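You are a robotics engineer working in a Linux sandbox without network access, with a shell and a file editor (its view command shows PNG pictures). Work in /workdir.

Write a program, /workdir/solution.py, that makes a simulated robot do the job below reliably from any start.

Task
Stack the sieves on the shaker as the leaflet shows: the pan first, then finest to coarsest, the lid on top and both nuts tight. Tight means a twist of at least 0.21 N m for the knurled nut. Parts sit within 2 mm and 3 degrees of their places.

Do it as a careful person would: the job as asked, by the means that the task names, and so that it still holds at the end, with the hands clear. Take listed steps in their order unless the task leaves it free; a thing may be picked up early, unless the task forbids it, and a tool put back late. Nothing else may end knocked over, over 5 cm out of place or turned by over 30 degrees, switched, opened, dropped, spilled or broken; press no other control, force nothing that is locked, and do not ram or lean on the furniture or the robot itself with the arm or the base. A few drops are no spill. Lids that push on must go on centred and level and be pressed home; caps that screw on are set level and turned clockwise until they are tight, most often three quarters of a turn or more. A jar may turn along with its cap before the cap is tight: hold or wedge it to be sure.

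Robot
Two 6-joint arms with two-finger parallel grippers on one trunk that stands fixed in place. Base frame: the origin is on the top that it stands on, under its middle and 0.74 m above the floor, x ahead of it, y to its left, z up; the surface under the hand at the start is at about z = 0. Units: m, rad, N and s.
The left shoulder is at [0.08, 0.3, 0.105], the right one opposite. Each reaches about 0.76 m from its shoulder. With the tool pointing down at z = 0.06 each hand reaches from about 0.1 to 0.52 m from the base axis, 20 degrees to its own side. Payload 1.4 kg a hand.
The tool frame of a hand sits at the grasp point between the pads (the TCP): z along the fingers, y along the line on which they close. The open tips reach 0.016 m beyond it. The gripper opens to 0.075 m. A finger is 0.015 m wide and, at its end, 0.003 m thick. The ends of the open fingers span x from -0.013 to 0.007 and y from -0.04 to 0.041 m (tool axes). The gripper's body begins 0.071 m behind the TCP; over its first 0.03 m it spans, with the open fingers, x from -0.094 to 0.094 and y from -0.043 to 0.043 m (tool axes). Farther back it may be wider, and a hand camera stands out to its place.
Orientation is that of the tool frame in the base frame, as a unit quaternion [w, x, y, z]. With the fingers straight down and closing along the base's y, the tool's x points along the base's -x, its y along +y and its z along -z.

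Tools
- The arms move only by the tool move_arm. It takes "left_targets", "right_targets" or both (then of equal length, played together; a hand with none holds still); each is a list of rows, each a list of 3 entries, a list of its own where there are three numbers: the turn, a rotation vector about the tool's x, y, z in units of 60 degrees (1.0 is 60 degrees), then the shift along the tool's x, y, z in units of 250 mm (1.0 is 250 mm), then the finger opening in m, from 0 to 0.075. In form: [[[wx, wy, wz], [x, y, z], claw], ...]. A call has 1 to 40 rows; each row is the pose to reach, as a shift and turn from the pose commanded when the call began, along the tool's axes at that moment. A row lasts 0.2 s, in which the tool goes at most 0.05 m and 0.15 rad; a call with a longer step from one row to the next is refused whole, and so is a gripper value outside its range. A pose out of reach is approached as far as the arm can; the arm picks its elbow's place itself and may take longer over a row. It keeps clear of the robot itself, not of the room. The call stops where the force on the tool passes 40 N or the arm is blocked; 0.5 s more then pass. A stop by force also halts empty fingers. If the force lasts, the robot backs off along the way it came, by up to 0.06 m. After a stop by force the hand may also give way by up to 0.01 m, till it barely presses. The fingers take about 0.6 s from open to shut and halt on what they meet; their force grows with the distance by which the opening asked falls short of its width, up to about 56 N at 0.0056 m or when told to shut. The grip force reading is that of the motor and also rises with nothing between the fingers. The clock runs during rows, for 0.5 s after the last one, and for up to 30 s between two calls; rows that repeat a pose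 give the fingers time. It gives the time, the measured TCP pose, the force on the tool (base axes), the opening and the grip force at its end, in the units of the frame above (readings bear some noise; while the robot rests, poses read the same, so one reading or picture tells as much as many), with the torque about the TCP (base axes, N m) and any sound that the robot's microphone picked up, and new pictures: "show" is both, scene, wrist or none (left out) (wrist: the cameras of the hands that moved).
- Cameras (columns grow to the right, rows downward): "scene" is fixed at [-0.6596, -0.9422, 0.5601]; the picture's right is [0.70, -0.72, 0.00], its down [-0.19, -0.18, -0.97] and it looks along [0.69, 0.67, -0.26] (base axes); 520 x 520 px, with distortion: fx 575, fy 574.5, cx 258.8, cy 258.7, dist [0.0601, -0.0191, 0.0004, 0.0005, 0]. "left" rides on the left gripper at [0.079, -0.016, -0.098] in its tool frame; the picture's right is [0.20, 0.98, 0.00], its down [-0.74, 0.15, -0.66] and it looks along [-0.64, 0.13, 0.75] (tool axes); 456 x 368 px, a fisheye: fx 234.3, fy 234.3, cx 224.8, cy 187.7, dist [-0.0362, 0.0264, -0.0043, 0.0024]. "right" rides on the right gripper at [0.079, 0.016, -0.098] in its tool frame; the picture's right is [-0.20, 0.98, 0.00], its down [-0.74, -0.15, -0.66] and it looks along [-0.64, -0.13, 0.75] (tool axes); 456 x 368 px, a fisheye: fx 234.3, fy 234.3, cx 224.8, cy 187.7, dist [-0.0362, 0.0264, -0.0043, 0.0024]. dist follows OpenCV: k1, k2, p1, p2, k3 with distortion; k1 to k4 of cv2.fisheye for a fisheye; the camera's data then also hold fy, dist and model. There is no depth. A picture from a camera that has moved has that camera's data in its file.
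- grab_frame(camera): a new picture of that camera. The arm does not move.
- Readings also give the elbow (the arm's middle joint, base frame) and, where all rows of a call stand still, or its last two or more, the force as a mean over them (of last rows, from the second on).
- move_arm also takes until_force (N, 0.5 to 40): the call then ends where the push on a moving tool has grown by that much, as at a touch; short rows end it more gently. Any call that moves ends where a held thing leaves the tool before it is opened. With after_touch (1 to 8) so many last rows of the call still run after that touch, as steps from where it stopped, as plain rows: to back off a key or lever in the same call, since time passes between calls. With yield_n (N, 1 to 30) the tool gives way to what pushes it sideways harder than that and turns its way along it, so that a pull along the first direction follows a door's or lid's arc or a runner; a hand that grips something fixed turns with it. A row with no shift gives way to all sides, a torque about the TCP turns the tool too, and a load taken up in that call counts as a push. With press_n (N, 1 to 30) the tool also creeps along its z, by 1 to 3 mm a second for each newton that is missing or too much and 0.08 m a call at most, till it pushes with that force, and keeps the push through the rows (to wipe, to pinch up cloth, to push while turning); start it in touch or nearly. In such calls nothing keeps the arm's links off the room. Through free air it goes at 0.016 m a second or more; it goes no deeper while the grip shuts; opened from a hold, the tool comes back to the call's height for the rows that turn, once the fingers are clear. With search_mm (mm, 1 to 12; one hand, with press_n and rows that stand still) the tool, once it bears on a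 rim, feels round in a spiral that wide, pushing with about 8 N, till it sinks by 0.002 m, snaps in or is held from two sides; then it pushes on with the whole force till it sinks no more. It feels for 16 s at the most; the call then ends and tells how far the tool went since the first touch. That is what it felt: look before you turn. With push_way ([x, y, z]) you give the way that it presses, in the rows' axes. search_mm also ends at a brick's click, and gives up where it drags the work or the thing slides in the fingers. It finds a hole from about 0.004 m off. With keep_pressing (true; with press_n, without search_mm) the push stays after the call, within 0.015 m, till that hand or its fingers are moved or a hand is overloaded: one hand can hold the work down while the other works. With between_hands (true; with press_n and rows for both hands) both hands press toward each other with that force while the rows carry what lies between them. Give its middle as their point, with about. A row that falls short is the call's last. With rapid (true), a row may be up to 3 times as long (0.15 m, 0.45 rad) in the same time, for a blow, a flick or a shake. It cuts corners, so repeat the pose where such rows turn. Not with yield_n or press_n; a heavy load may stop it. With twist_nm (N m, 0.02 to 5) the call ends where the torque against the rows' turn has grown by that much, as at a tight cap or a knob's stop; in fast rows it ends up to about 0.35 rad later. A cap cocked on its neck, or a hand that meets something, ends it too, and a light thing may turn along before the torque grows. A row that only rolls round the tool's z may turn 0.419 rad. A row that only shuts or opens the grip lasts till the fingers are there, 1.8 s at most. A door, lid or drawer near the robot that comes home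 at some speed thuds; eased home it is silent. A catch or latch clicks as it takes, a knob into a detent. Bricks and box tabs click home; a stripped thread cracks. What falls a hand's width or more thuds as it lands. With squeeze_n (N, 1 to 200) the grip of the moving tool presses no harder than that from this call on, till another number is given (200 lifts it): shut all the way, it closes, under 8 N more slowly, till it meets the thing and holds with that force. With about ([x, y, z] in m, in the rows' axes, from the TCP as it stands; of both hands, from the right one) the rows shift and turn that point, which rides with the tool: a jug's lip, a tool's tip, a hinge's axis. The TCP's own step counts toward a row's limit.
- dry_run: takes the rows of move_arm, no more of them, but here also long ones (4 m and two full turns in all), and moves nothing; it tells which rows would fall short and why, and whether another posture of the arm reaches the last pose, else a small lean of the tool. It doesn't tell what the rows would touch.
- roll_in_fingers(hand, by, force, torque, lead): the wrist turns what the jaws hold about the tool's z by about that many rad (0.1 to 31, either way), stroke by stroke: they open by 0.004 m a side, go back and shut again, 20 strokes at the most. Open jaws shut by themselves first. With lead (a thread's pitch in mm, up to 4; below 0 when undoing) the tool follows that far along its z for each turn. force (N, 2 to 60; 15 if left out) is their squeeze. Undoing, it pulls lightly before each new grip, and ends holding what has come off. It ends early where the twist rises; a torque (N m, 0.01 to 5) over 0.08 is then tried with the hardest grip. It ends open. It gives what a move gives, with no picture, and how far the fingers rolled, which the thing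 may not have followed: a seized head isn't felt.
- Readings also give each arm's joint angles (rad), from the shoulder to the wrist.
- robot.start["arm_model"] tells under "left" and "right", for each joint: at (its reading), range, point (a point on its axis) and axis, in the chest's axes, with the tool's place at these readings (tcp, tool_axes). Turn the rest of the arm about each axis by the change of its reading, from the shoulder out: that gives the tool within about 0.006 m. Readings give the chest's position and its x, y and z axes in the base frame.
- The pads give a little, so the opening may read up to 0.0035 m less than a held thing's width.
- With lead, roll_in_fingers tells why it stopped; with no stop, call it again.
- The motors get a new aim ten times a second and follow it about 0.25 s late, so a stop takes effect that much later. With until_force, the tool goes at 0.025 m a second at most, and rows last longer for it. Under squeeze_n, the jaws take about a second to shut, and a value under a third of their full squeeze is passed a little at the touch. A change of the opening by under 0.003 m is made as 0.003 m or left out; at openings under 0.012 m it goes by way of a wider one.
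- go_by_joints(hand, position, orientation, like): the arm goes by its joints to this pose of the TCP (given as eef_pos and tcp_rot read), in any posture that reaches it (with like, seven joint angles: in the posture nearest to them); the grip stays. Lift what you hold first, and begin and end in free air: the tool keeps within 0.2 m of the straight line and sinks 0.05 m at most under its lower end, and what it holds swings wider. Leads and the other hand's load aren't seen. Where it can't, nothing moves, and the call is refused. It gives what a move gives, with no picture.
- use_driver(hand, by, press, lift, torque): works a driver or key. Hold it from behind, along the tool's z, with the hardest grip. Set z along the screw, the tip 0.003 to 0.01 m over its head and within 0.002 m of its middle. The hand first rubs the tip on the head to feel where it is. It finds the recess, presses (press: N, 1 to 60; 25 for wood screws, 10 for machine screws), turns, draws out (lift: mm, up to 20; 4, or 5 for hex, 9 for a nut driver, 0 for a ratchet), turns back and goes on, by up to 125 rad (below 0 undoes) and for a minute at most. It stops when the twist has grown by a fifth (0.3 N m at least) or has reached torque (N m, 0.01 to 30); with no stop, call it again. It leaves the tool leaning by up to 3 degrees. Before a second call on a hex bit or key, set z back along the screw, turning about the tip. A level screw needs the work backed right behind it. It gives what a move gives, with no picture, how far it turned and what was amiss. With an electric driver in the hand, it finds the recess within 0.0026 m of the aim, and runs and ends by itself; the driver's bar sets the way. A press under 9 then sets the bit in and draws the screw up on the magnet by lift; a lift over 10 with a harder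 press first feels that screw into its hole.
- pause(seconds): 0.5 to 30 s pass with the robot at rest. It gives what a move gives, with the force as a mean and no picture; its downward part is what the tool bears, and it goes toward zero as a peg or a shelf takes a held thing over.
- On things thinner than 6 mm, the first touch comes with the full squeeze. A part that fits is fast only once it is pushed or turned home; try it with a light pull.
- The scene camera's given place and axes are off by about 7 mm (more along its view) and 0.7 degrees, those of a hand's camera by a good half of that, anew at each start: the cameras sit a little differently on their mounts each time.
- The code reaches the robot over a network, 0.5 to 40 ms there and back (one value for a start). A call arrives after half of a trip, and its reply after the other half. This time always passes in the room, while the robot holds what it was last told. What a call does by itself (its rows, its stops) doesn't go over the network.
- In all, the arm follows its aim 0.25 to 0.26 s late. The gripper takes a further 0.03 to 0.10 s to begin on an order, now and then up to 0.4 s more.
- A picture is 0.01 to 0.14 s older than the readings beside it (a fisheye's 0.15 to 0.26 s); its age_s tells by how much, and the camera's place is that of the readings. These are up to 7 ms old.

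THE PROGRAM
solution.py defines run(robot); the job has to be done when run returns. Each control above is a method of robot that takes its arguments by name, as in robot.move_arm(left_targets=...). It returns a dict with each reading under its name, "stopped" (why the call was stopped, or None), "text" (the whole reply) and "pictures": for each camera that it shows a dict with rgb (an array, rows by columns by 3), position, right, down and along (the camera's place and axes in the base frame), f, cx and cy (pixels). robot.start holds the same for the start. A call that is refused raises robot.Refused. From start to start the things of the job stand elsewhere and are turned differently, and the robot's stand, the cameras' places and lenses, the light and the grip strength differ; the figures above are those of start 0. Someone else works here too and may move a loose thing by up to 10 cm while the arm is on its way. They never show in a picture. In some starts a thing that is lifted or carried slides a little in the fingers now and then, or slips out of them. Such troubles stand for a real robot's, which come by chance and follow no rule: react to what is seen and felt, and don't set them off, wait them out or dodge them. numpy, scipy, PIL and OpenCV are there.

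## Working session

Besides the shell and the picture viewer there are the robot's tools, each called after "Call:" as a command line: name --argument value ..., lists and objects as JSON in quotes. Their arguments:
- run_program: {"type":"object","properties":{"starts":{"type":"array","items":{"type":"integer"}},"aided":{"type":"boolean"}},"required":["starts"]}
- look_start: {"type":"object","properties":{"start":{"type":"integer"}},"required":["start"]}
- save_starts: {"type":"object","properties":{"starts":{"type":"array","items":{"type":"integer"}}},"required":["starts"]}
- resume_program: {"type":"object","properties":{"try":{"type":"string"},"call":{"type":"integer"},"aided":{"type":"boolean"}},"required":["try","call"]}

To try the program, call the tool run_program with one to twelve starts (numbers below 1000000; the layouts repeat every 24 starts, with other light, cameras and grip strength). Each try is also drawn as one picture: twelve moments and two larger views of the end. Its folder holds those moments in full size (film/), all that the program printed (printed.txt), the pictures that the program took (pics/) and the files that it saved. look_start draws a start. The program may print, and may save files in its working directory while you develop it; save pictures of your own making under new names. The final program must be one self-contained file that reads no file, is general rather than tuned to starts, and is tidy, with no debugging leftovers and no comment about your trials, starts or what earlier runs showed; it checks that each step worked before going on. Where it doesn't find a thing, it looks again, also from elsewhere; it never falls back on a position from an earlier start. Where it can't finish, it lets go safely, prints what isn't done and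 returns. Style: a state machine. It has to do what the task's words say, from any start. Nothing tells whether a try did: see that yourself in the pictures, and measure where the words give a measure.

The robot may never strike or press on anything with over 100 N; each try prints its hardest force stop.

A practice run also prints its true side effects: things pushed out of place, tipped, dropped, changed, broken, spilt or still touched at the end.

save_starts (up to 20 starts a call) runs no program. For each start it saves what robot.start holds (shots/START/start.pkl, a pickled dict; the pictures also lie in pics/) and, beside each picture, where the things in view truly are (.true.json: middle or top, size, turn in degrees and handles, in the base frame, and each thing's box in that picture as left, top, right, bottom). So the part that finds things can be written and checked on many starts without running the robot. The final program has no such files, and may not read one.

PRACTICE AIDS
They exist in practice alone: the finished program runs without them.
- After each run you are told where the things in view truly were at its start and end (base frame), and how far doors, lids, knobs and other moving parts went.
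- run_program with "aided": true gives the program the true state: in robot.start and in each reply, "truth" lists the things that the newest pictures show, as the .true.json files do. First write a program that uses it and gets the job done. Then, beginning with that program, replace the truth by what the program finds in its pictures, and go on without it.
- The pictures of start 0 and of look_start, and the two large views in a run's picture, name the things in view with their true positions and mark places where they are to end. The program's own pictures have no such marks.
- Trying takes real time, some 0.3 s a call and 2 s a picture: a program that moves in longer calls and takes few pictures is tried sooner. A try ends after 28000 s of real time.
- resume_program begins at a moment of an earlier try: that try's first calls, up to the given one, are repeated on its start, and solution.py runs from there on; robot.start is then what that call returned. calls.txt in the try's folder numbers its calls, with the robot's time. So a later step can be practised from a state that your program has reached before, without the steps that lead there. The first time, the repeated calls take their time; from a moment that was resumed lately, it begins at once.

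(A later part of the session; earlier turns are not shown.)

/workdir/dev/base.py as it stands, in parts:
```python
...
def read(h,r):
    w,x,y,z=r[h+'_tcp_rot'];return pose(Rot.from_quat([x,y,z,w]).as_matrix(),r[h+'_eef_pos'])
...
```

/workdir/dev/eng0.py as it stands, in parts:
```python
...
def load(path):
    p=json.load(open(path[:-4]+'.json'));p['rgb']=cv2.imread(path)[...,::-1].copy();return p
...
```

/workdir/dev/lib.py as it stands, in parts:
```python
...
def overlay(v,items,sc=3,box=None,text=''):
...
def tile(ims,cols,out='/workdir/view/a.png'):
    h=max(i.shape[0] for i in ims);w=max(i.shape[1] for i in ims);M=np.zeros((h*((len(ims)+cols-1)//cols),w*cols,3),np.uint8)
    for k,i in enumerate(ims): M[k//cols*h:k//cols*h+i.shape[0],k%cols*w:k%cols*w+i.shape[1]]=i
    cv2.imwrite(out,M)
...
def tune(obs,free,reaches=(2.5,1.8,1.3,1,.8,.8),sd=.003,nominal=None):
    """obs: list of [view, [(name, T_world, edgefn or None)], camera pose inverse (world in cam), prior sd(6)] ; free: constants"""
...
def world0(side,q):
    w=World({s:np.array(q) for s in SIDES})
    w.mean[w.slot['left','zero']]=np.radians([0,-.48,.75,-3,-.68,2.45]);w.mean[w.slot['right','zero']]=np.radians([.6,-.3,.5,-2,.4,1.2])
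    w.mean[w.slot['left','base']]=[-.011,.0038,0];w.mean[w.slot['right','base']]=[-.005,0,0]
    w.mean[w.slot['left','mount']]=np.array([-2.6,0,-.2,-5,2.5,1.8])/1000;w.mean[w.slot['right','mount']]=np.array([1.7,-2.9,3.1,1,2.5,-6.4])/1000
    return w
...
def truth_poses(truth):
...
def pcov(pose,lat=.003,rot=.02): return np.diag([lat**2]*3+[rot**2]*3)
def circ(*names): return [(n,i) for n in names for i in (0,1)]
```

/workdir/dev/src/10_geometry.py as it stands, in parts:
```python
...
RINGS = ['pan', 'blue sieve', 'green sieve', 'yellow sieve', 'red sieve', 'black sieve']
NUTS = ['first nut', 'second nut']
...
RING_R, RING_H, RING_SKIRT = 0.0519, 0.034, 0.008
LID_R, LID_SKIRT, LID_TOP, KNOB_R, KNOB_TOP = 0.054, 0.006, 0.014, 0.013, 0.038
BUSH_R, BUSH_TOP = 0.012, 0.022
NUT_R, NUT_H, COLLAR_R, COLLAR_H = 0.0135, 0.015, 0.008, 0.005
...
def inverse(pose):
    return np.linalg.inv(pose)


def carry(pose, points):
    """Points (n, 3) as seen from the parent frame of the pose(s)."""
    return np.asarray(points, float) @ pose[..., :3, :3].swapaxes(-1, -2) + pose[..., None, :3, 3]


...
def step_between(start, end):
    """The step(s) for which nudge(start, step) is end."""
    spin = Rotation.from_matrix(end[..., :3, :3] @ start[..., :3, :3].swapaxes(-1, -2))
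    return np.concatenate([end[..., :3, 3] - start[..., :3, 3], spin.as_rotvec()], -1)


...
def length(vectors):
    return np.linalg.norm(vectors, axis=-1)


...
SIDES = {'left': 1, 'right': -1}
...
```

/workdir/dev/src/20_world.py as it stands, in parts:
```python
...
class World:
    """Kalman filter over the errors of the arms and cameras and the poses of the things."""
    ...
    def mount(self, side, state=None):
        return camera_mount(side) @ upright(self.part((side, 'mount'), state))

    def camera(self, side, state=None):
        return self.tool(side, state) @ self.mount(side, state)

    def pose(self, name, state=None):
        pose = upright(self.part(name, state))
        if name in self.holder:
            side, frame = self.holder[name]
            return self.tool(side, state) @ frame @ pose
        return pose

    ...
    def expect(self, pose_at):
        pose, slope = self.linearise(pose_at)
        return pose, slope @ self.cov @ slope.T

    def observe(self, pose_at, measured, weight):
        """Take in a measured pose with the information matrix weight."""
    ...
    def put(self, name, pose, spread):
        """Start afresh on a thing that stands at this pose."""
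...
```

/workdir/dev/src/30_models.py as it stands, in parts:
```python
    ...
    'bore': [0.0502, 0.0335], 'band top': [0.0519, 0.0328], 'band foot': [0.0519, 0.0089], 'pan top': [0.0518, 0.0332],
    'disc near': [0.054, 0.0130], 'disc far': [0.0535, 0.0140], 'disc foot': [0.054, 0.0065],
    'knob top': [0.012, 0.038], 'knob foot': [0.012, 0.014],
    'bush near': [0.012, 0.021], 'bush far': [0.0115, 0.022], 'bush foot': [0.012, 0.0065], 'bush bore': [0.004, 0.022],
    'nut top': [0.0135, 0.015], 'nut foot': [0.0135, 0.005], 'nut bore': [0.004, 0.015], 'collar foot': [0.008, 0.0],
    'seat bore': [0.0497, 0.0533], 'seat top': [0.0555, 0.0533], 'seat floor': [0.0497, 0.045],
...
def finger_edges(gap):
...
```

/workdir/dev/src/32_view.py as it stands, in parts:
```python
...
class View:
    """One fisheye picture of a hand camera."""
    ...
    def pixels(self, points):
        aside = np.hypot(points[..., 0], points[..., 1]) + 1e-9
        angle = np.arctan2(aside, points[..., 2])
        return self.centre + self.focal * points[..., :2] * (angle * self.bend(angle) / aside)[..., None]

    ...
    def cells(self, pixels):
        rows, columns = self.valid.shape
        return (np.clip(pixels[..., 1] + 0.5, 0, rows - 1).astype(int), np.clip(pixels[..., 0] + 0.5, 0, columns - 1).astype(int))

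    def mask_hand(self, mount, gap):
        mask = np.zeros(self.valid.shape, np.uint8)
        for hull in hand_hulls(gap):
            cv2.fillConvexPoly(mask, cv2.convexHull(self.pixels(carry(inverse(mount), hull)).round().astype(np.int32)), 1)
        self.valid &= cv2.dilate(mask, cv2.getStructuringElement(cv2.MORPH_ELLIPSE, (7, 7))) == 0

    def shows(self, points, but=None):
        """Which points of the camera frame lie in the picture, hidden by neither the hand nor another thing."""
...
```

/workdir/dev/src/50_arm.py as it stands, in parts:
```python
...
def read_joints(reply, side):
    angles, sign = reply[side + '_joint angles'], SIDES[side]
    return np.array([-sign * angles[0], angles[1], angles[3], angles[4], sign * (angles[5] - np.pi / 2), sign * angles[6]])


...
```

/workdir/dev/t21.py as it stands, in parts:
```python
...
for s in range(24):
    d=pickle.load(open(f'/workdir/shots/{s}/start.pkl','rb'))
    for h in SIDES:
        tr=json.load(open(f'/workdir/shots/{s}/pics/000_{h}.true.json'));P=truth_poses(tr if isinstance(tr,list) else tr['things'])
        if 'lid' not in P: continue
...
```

View /workdir/view/a.png

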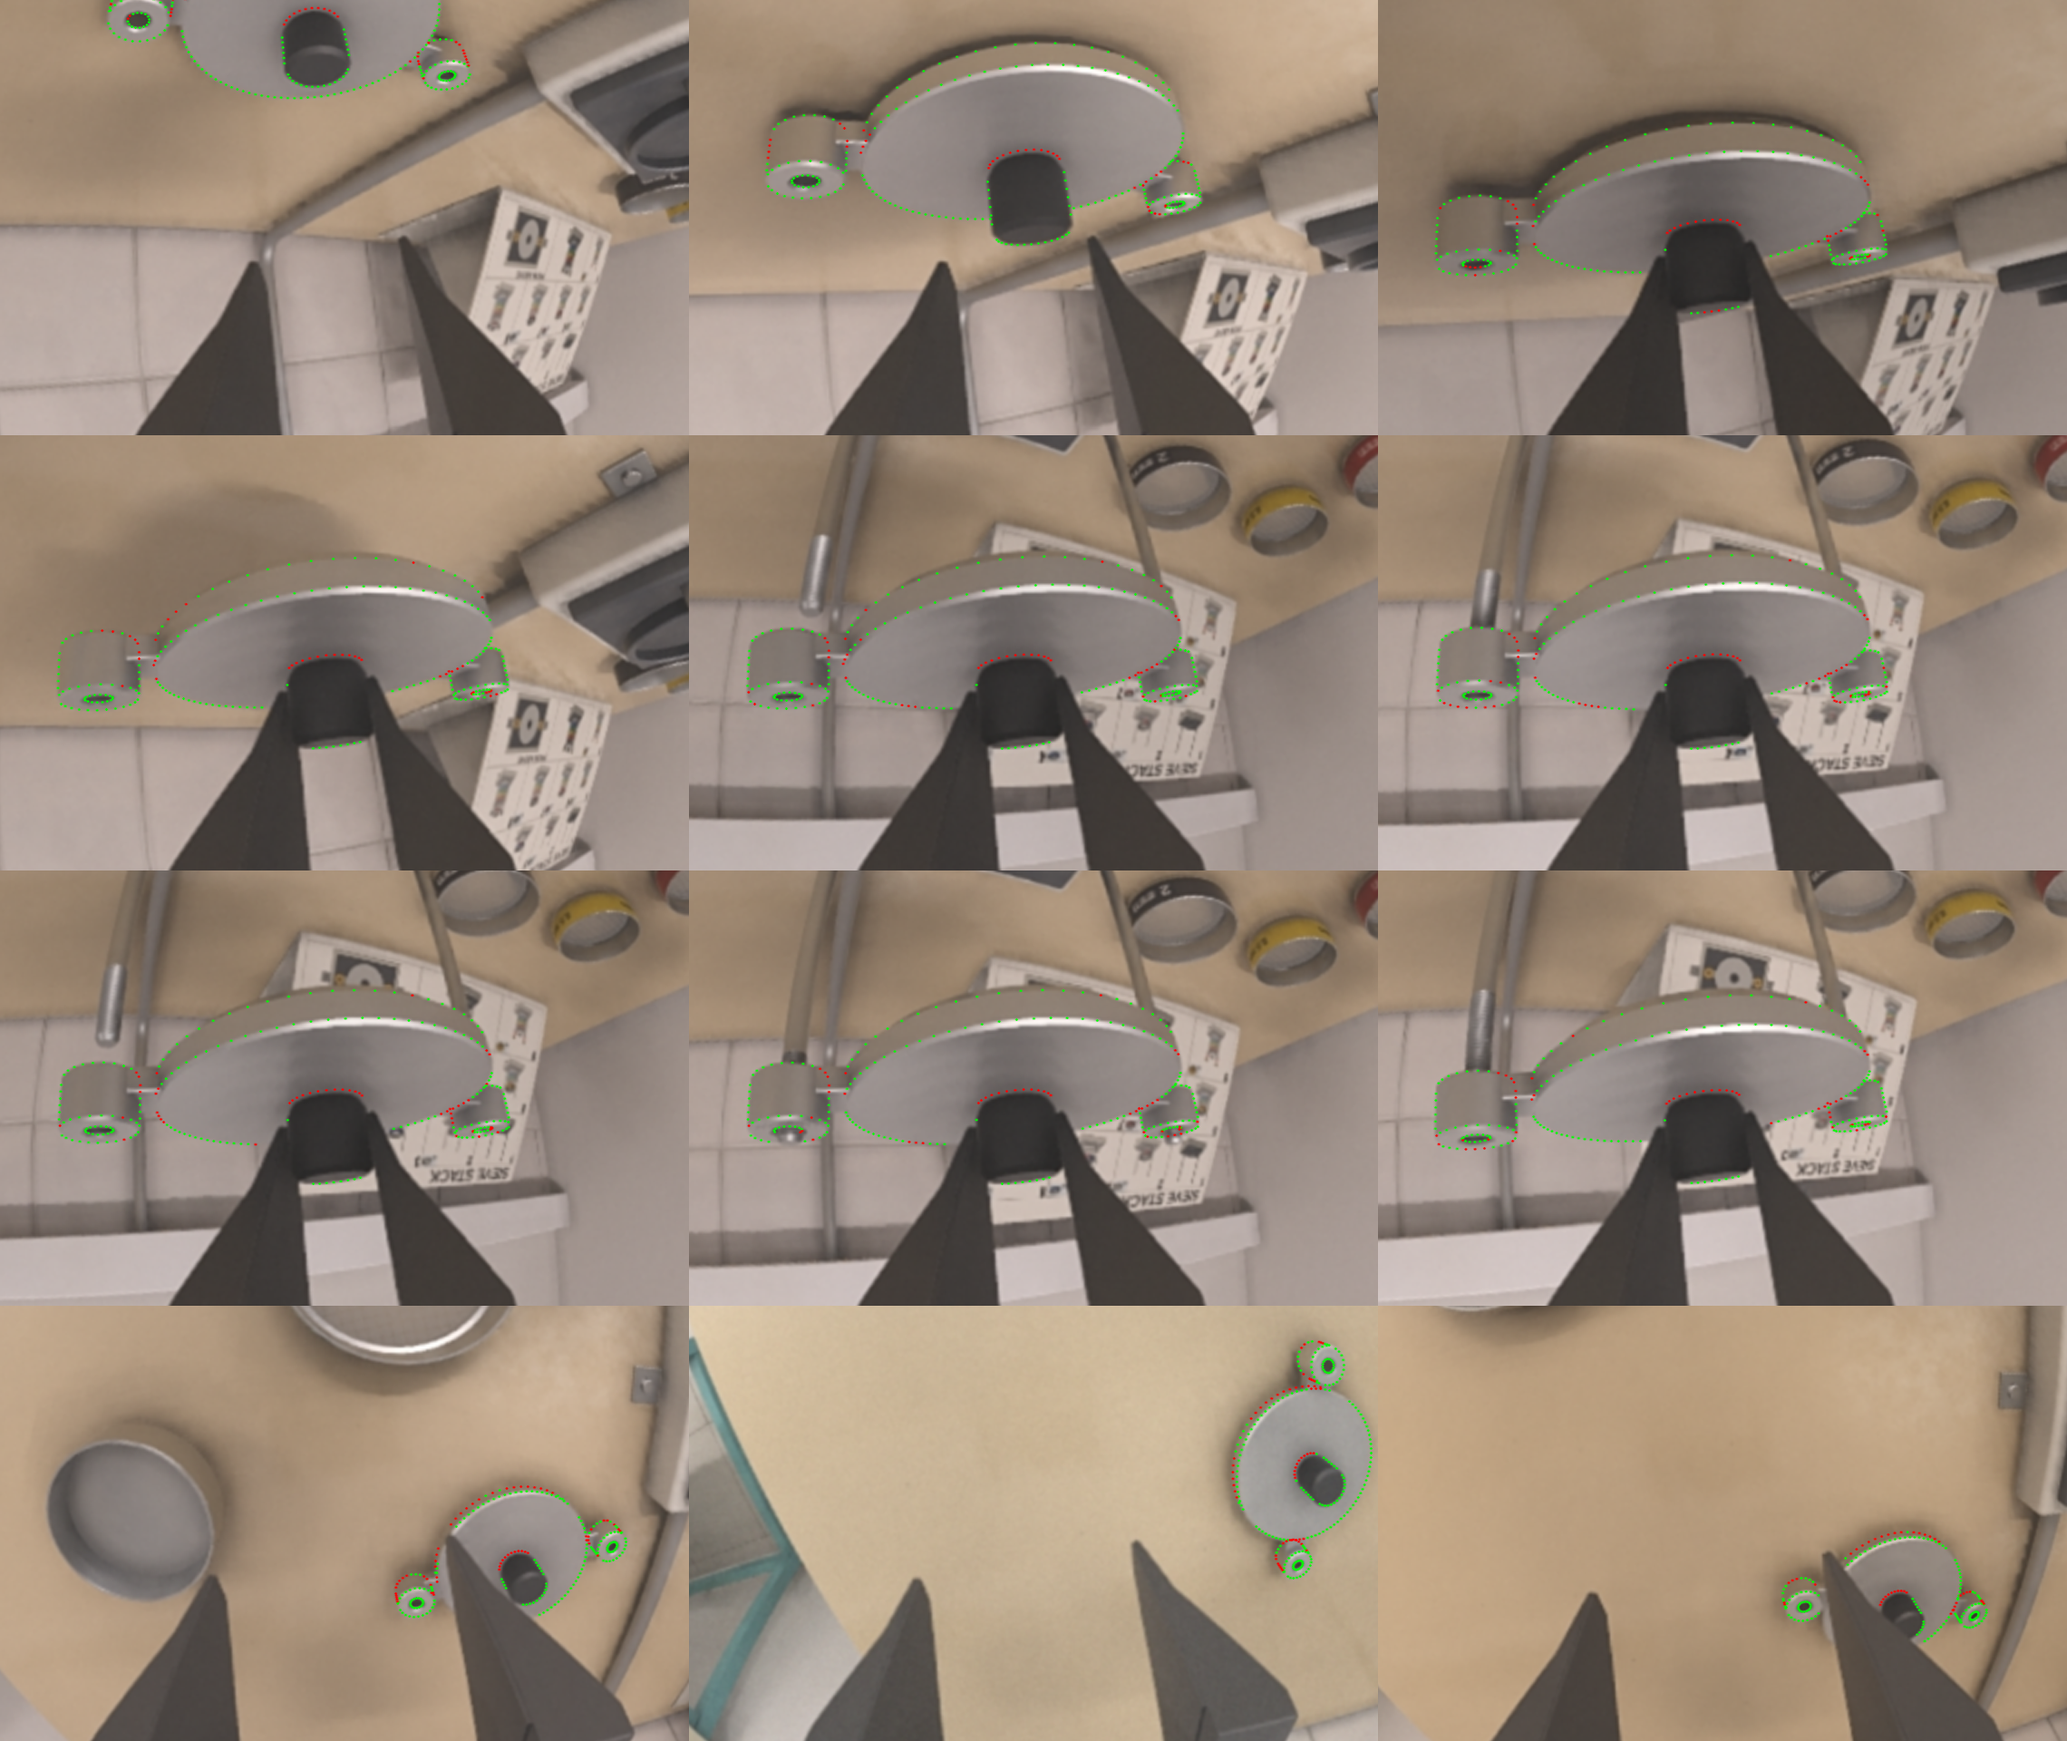

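```bash
cd /workdir/dev; python - <<'E'
s=open('src/30_models.py').read()
a=s.index("    'disc near'");b=s.index("    'nut top'")
s=s[:a]+'''    'disc near': [0.054, 0.0136], 'disc far': [0.0534, 0.0144], 'disc foot': [0.0535, 0.0062],
    'knob top': [0.0117, 0.0384], 'knob foot': [0.0126, 0.0155],
    'bush near': [0.0117, 0.0215], 'bush far': [0.0114, 0.0225], 'bush foot': [0.0115, 0.0069], 'bush bore': [0.0041, 0.022],
'''+s[b:]
open('src/30_models.py','w').write(s)
s=open('src/10_geometry.py').read()
s=s.replace("0.014, 0.013, 0.038","0.014, 0.0127, 0.038").replace("BUSH_R, BUSH_TOP = 0.012,","BUSH_R, BUSH_TOP = 0.0118,")
open('src/10_geometry.py','w').write(s)
E
python t21.py | tail -12
cat > t22.py <<'E'
from lib import *
obs=[]
for r in ('011','012'):
  try: L=pickle.load(open(f'/workdir/runs/{r}_start0/log.pkl','rb'))
  except Exception as e: print(e);continue
  for e in L:
    h=e['h'];p=e['r'].get('pictures',{}).get(h)
    if p is None: continue
    w=world0(h,read_joints(e['r'],h));C=inverse(w.camera(h));P=truth_poses(e['r']['truth']);gap=e['r'][h+'_finger_gap']
    v=View(p,[1,1,1]);v.mask_hand(w.mount(h),gap)
    for n in NUTS:
        if n not in P or length((C@P[n])[:3,3])>.25: continue
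        f=v.fit(n,C@P[n],pcov(0,.004,.03))
        if f is None: continue
        print(r,e['tag'],gap,round(f.score,2),int(f.extent),P[n][:3,3],(1000*step_between(P[n],inverse(C)@f.pose)).round(1))
        T=C@P[n];T[:3,3]=f.pose[:3,3]
        if f.score>.5: obs.append([v,[(n,np.eye(4),None)],T,[.01]*3+[.02]*3])
n0=len(obs)
for tag,n,h,q,gap,p,tr in pickle.load(open('/workdir/runs/016_start0/log.pkl','rb')):
    w=world0(h,q);C=inverse(w.camera(h));P=truth_poses(tr);v=View(p,[1,1,1]);v.mask_hand(w.mount(h),gap)
    for n in NUTS:
        if n not in P or length((C@P[n])[:3,3])>.22: continue
        f=v.fit(n,C@P[n],pcov(0,.004,.03))
        if f is None or f.score<.5 or f.extent<80: continue
        print(tag,round(f.score,2),int(f.extent),(1000*step_between(P[n],inverse(C)@f.pose)).round(1))
        T=C@P[n];T[:3,3]=f.pose[:3,3];obs.append([v,[(n,np.eye(4),None)],T,[.003]*3+[.02]*3])
print(n0,len(obs))
tune(obs,circ('nut top','nut foot','collar foot')+[('nut bore',0)],sd=.001)
ims=[]
for o in obs[:16]:
    c=o[0].pixels(carry(o[2],[[0,0,.008]]))[0].astype(int).clip(45,[410,320]);ims.append(overlay(o[0],[(n,o[2]@P,None) for n,P,_ in o[1]],5,(c[0]-45,c[1]-40,c[0]+45,c[1]+40)))
tile(ims,4)
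E
python t22.py
```

```text
hover 0.78 651 [-0.9  9.3 -3.4 13.3  4.2 13.7]
near 0.83 1055 [-1.3  7.6 -4.2  8.   8.   7.8]
shut 0.79 965 [-0.4  4.9 -2.5  7.8  3.8  5.8]
lift 0.74 966 [ -1.    4.8  -1.8 -20.5  77.6 -10.1]
high 0.75 968 [ -3.2   0.8   1.4 -33.8  45.2 -16.1]
above 0.75 963 [ -1.7   0.9   0.9  -0.7   9.8 -16.4]
above 0.78 964 [ -0.5   1.8   1.1  21.7 -20.8 -14.5]
down 0.77 927 [ -0.2   1.8   1.3  15.5 -11.8 -10.9]
down 0.77 962 [ -0.7   1.9   1.4  17.9 -33.   -9.7]
9 25
disc near0=53.99(0.12) disc near1=13.61(0.15) disc far0=53.37(0.13) disc far1=14.43(0.13) disc foot0=53.43(0.13) disc foot1=6.20(0.15) knob top0=11.69(0.17) knob top1=38.42(0.11) knob foot0=12.60(1.00) knob foot1=15.50(1.00) bush near0=11.73(0.12) bush near1=21.51(0.10) bush far0=11.40(0.13) bush far1=22.48(0.10) bush foot0=11.42(0.17) bush foot1=6.86(0.14) bush bore0=4.10(0.08) KNOB_R=12.71(0.08) BUSH_R=11.85(0.05) score 0.66..0.72..0.84
011 slide 0.0502 0.77 190 [0.25  0.032 0.   ] [-2.7 -0.5 -2.4 -3.2 -4.6  0. ]
011 dither 0.0271 0.75 144 [0.251  0.035  0.0565] [ -1.6  -2.1  -3.4 -14.5  -0.1   0. ]
011 dither 0.0271 0.73 146 [0.365  0.078  0.2515] [  0.7   0.   -3.  -14.6 -11.3   0. ]
011 dither 0.0271 0.74 144 [0.368  0.078  0.2555] [  1.5   1.6  -3.9 -11.5 -28.    0. ]
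011 slide 0.0271 0.75 144 [0.368  0.081  0.2415] [ -0.3  -0.1  -3.1 -10.1  -7.8   0. ]
011 slide 0.0271 0.69 147 [0.368  0.08   0.2345] [  1.3   0.2  -3.9 -12.  -14.5   0. ]
011  0.0271 0.6 147 [0.368  0.08   0.2345] [  0.   -1.1  -4.7 -28.6  -6.5  -0. ]
012  0.0261 0.54 158 [0.368  0.08   0.2315] [  0.1  -0.2  -4.1 -20.4  -4.6   0. ]
front 0.89 130 [-1.4  0.1 -4.3  6.5 -2.4 -0. ]
lift 0.92 138 [ 0.3  3.7 -1.7  8.2 16.2 -0.1]
8 10
nut top0=13.38(0.31) nut top1=14.97(0.20) nut foot0=12.84(0.22) nut foot1=4.28(0.24) collar foot0=8.62(0.30) collar foot1=1.00(0.29) nut bore0=4.14(0.11) score 0.59..0.78..0.91
```

View /workdir/view/a.png

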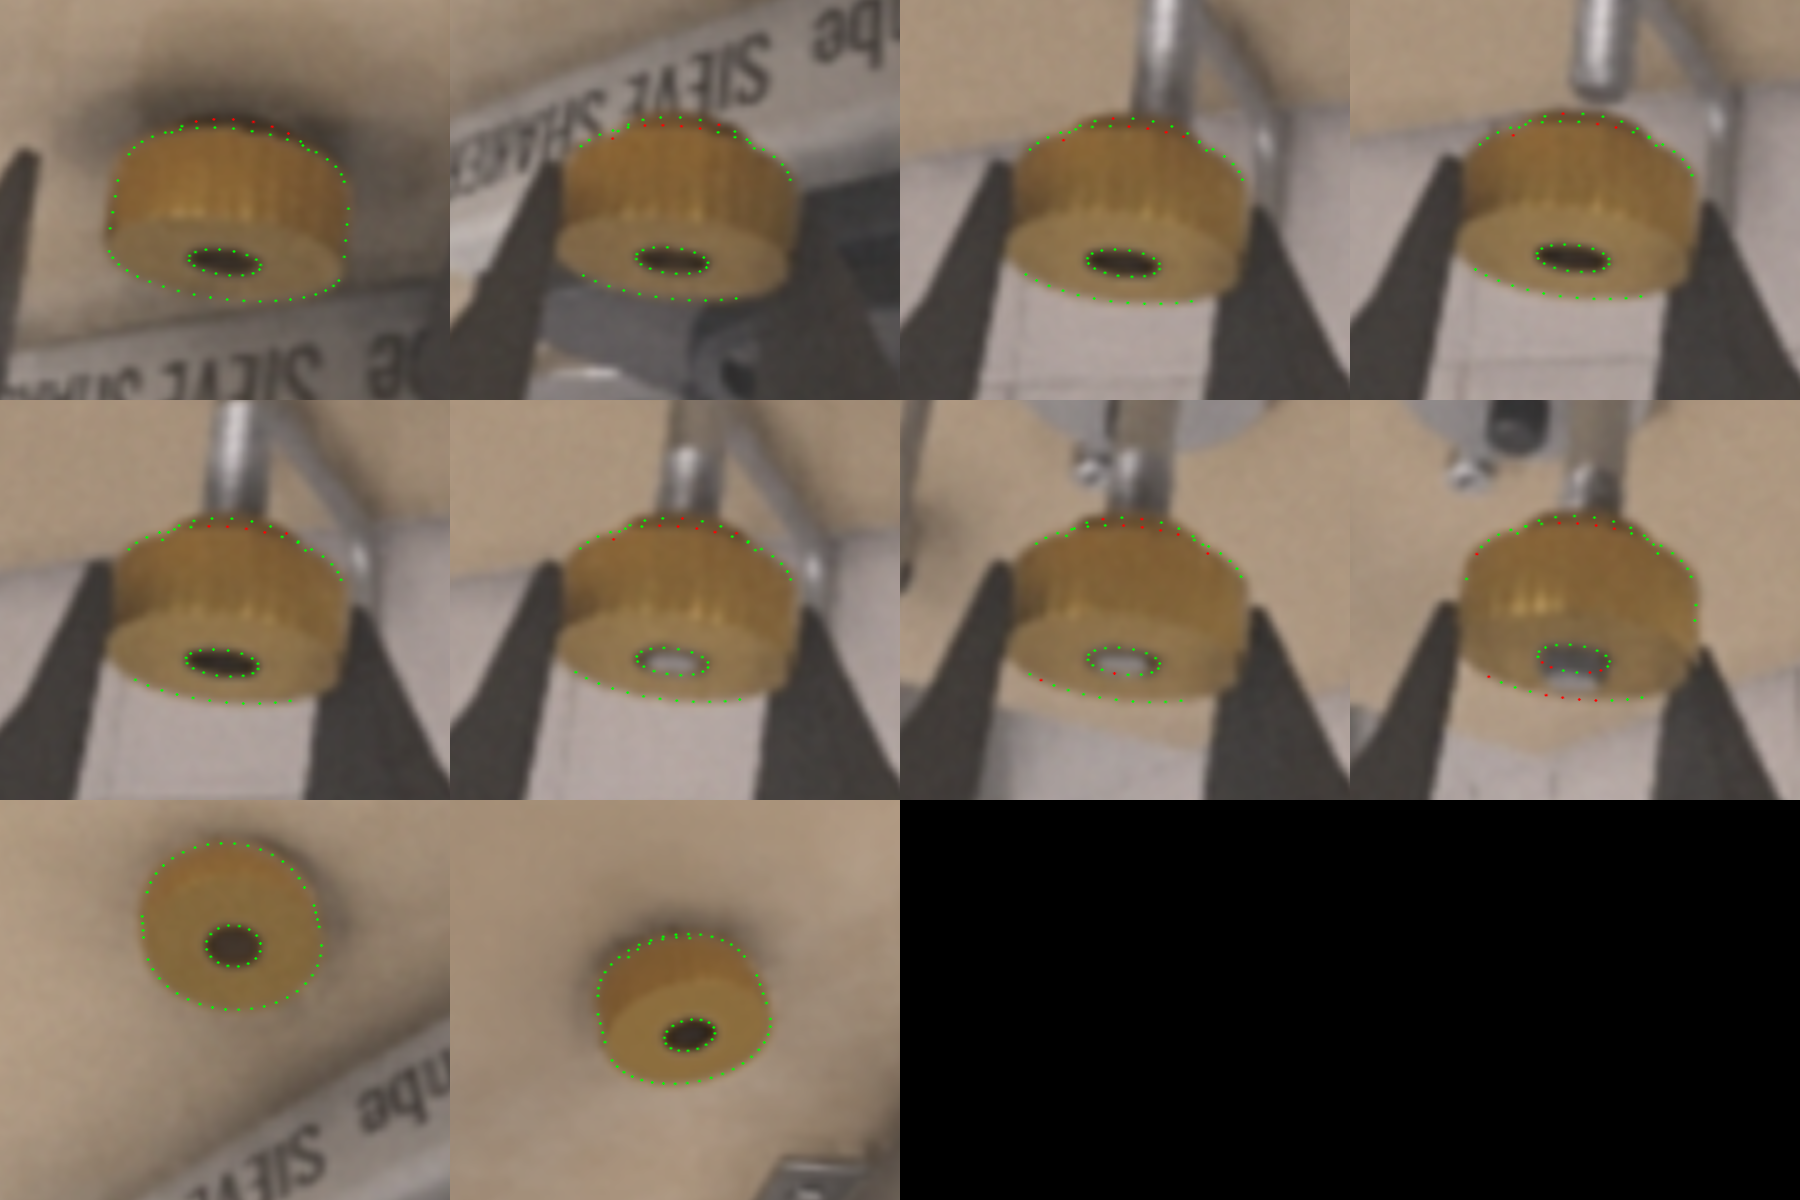

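```bash
cd /workdir/dev; python - <<'E'
s=open('src/30_models.py').read()
s=s.replace("'nut top': [0.0135, 0.015], 'nut foot': [0.0135, 0.005], 'nut bore': [0.004, 0.015], 'collar foot': [0.008, 0.0],","'nut top': [0.0134, 0.015], 'nut foot': [0.0131, 0.0045], 'nut bore': [0.0041, 0.015], 'collar foot': [0.0085, 0.0008],")
open('src/30_models.py','w').write(s)
E
cat > t23.py <<'E'
from lib import *
# colours of the table, bands, pan wall and nuts over all start pictures
rows={}
for s in range(24):
    d=pickle.load(open(f'/workdir/shots/{s}/start.pkl','rb'))
    for h in SIDES:
        p=d['pictures'][h];rgb=p['rgb'][:170].reshape(-1,3).astype(float);r,g,b=rgb.T
        m=(r>g)&(g>b)&(r-b>.1*r)&(r-b<.5*r)&(r>60);tab=np.median(rgb[m],0);gains=np.array([180,155,125])/tab
        rows.setdefault('table',[]).append([*tab,m.mean()*100])
        tr=json.load(open(f'/workdir/shots/{s}/pics/000_{h}.true.json'));P=truth_poses(tr if isinstance(tr,list) else tr['things'])
        w=World({k:read_joints(d,k) for k in SIDES});v=View(p,gains);fn=lambda s:inverse(w.mount(h,s));T,cov=w.expect(fn);f=v.fit('fingers',T,cov,finger_edges(.075));w.observe(fn,f.pose,f.weight);v.mask_hand(w.mount(h),.075)
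        for k in P:
            if k=='lid': continue
            w.put(k,P[k],[0]*6);T,cov=w.expect(lambda s:inverse(w.camera(h,s))@w.pose(k,s))
            if length(T[:3,3])>.45: continue
            f=v.fit(k,T,cov)
            if not(f and f.score>.62 and f.extent>(40 if k in NUTS else 200)): continue
            eye=inverse(f.pose)[:3,3];a=np.arctan2(eye[1],eye[0])+np.linspace(-1,1,30)
            pts=np.c_[np.cos(a)*.052,np.sin(a)*.052,a*0+.021] if k in RINGS else np.c_[np.cos(a*3)*.009,np.sin(a*3)*.009,a*0+.015]
            pc=carry(f.pose,pts);ok=v.shows(pc)
            el=np.degrees(np.arctan2(eye[2],length(eye[:2])-.052))
            if ok.sum()>10 and (el<68 or k in NUTS): rows.setdefault(k[-3:] if k in NUTS else k,[]).append([*np.median(v.rgb[v.cells(v.pixels(pc[ok]))],0),el])
for k,x in rows.items():
    x=np.array(x);m=x[:,:3].mean(1);F=np.c_[m,(x[:,0]-x[:,1])/m*100,(x[:,1]-x[:,2])/m*100,x[:,3]]
    print(k,len(x),'min',F.min(0).round(),'med',np.median(F,0).round(),'max',F.max(0).round())
E
python t23.py
```

```text
table 48 min [127.   5.  10.  43.] med [158.  11.  15.  81.] max [179.  17.  20.  95.]
red sieve 4 min [79. 50. 13. 59.] med [92. 63. 15. 65.] max [112.  78.  18.  68.]
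pan 2 min [95. 16. 21. 47.] med [103.  17.  21.  56.] max [110.  18.  21.  66.]
yellow sieve 21 min [81. 24. 50. 36.] med [110.  27.  62.  52.] max [137.  28.  74.  68.]
nut 14 min [103.  27.  43.  37.] med [116.  30.  49.  49.] max [139.  32.  53.  93.]
black sieve 12 min [57.  7.  9. 38.] med [69. 13. 12. 53.] max [89. 16. 18. 68.]
green sieve 1 min [ 94. -23.  35.  44.] med [ 94. -23.  35.  44.] max [ 94. -23.  35.  44.]
blue sieve 2 min [ 79. -14. -25.  47.] med [ 88.  -9. -22.  49.] max [ 98.  -3. -20.  50.]
```

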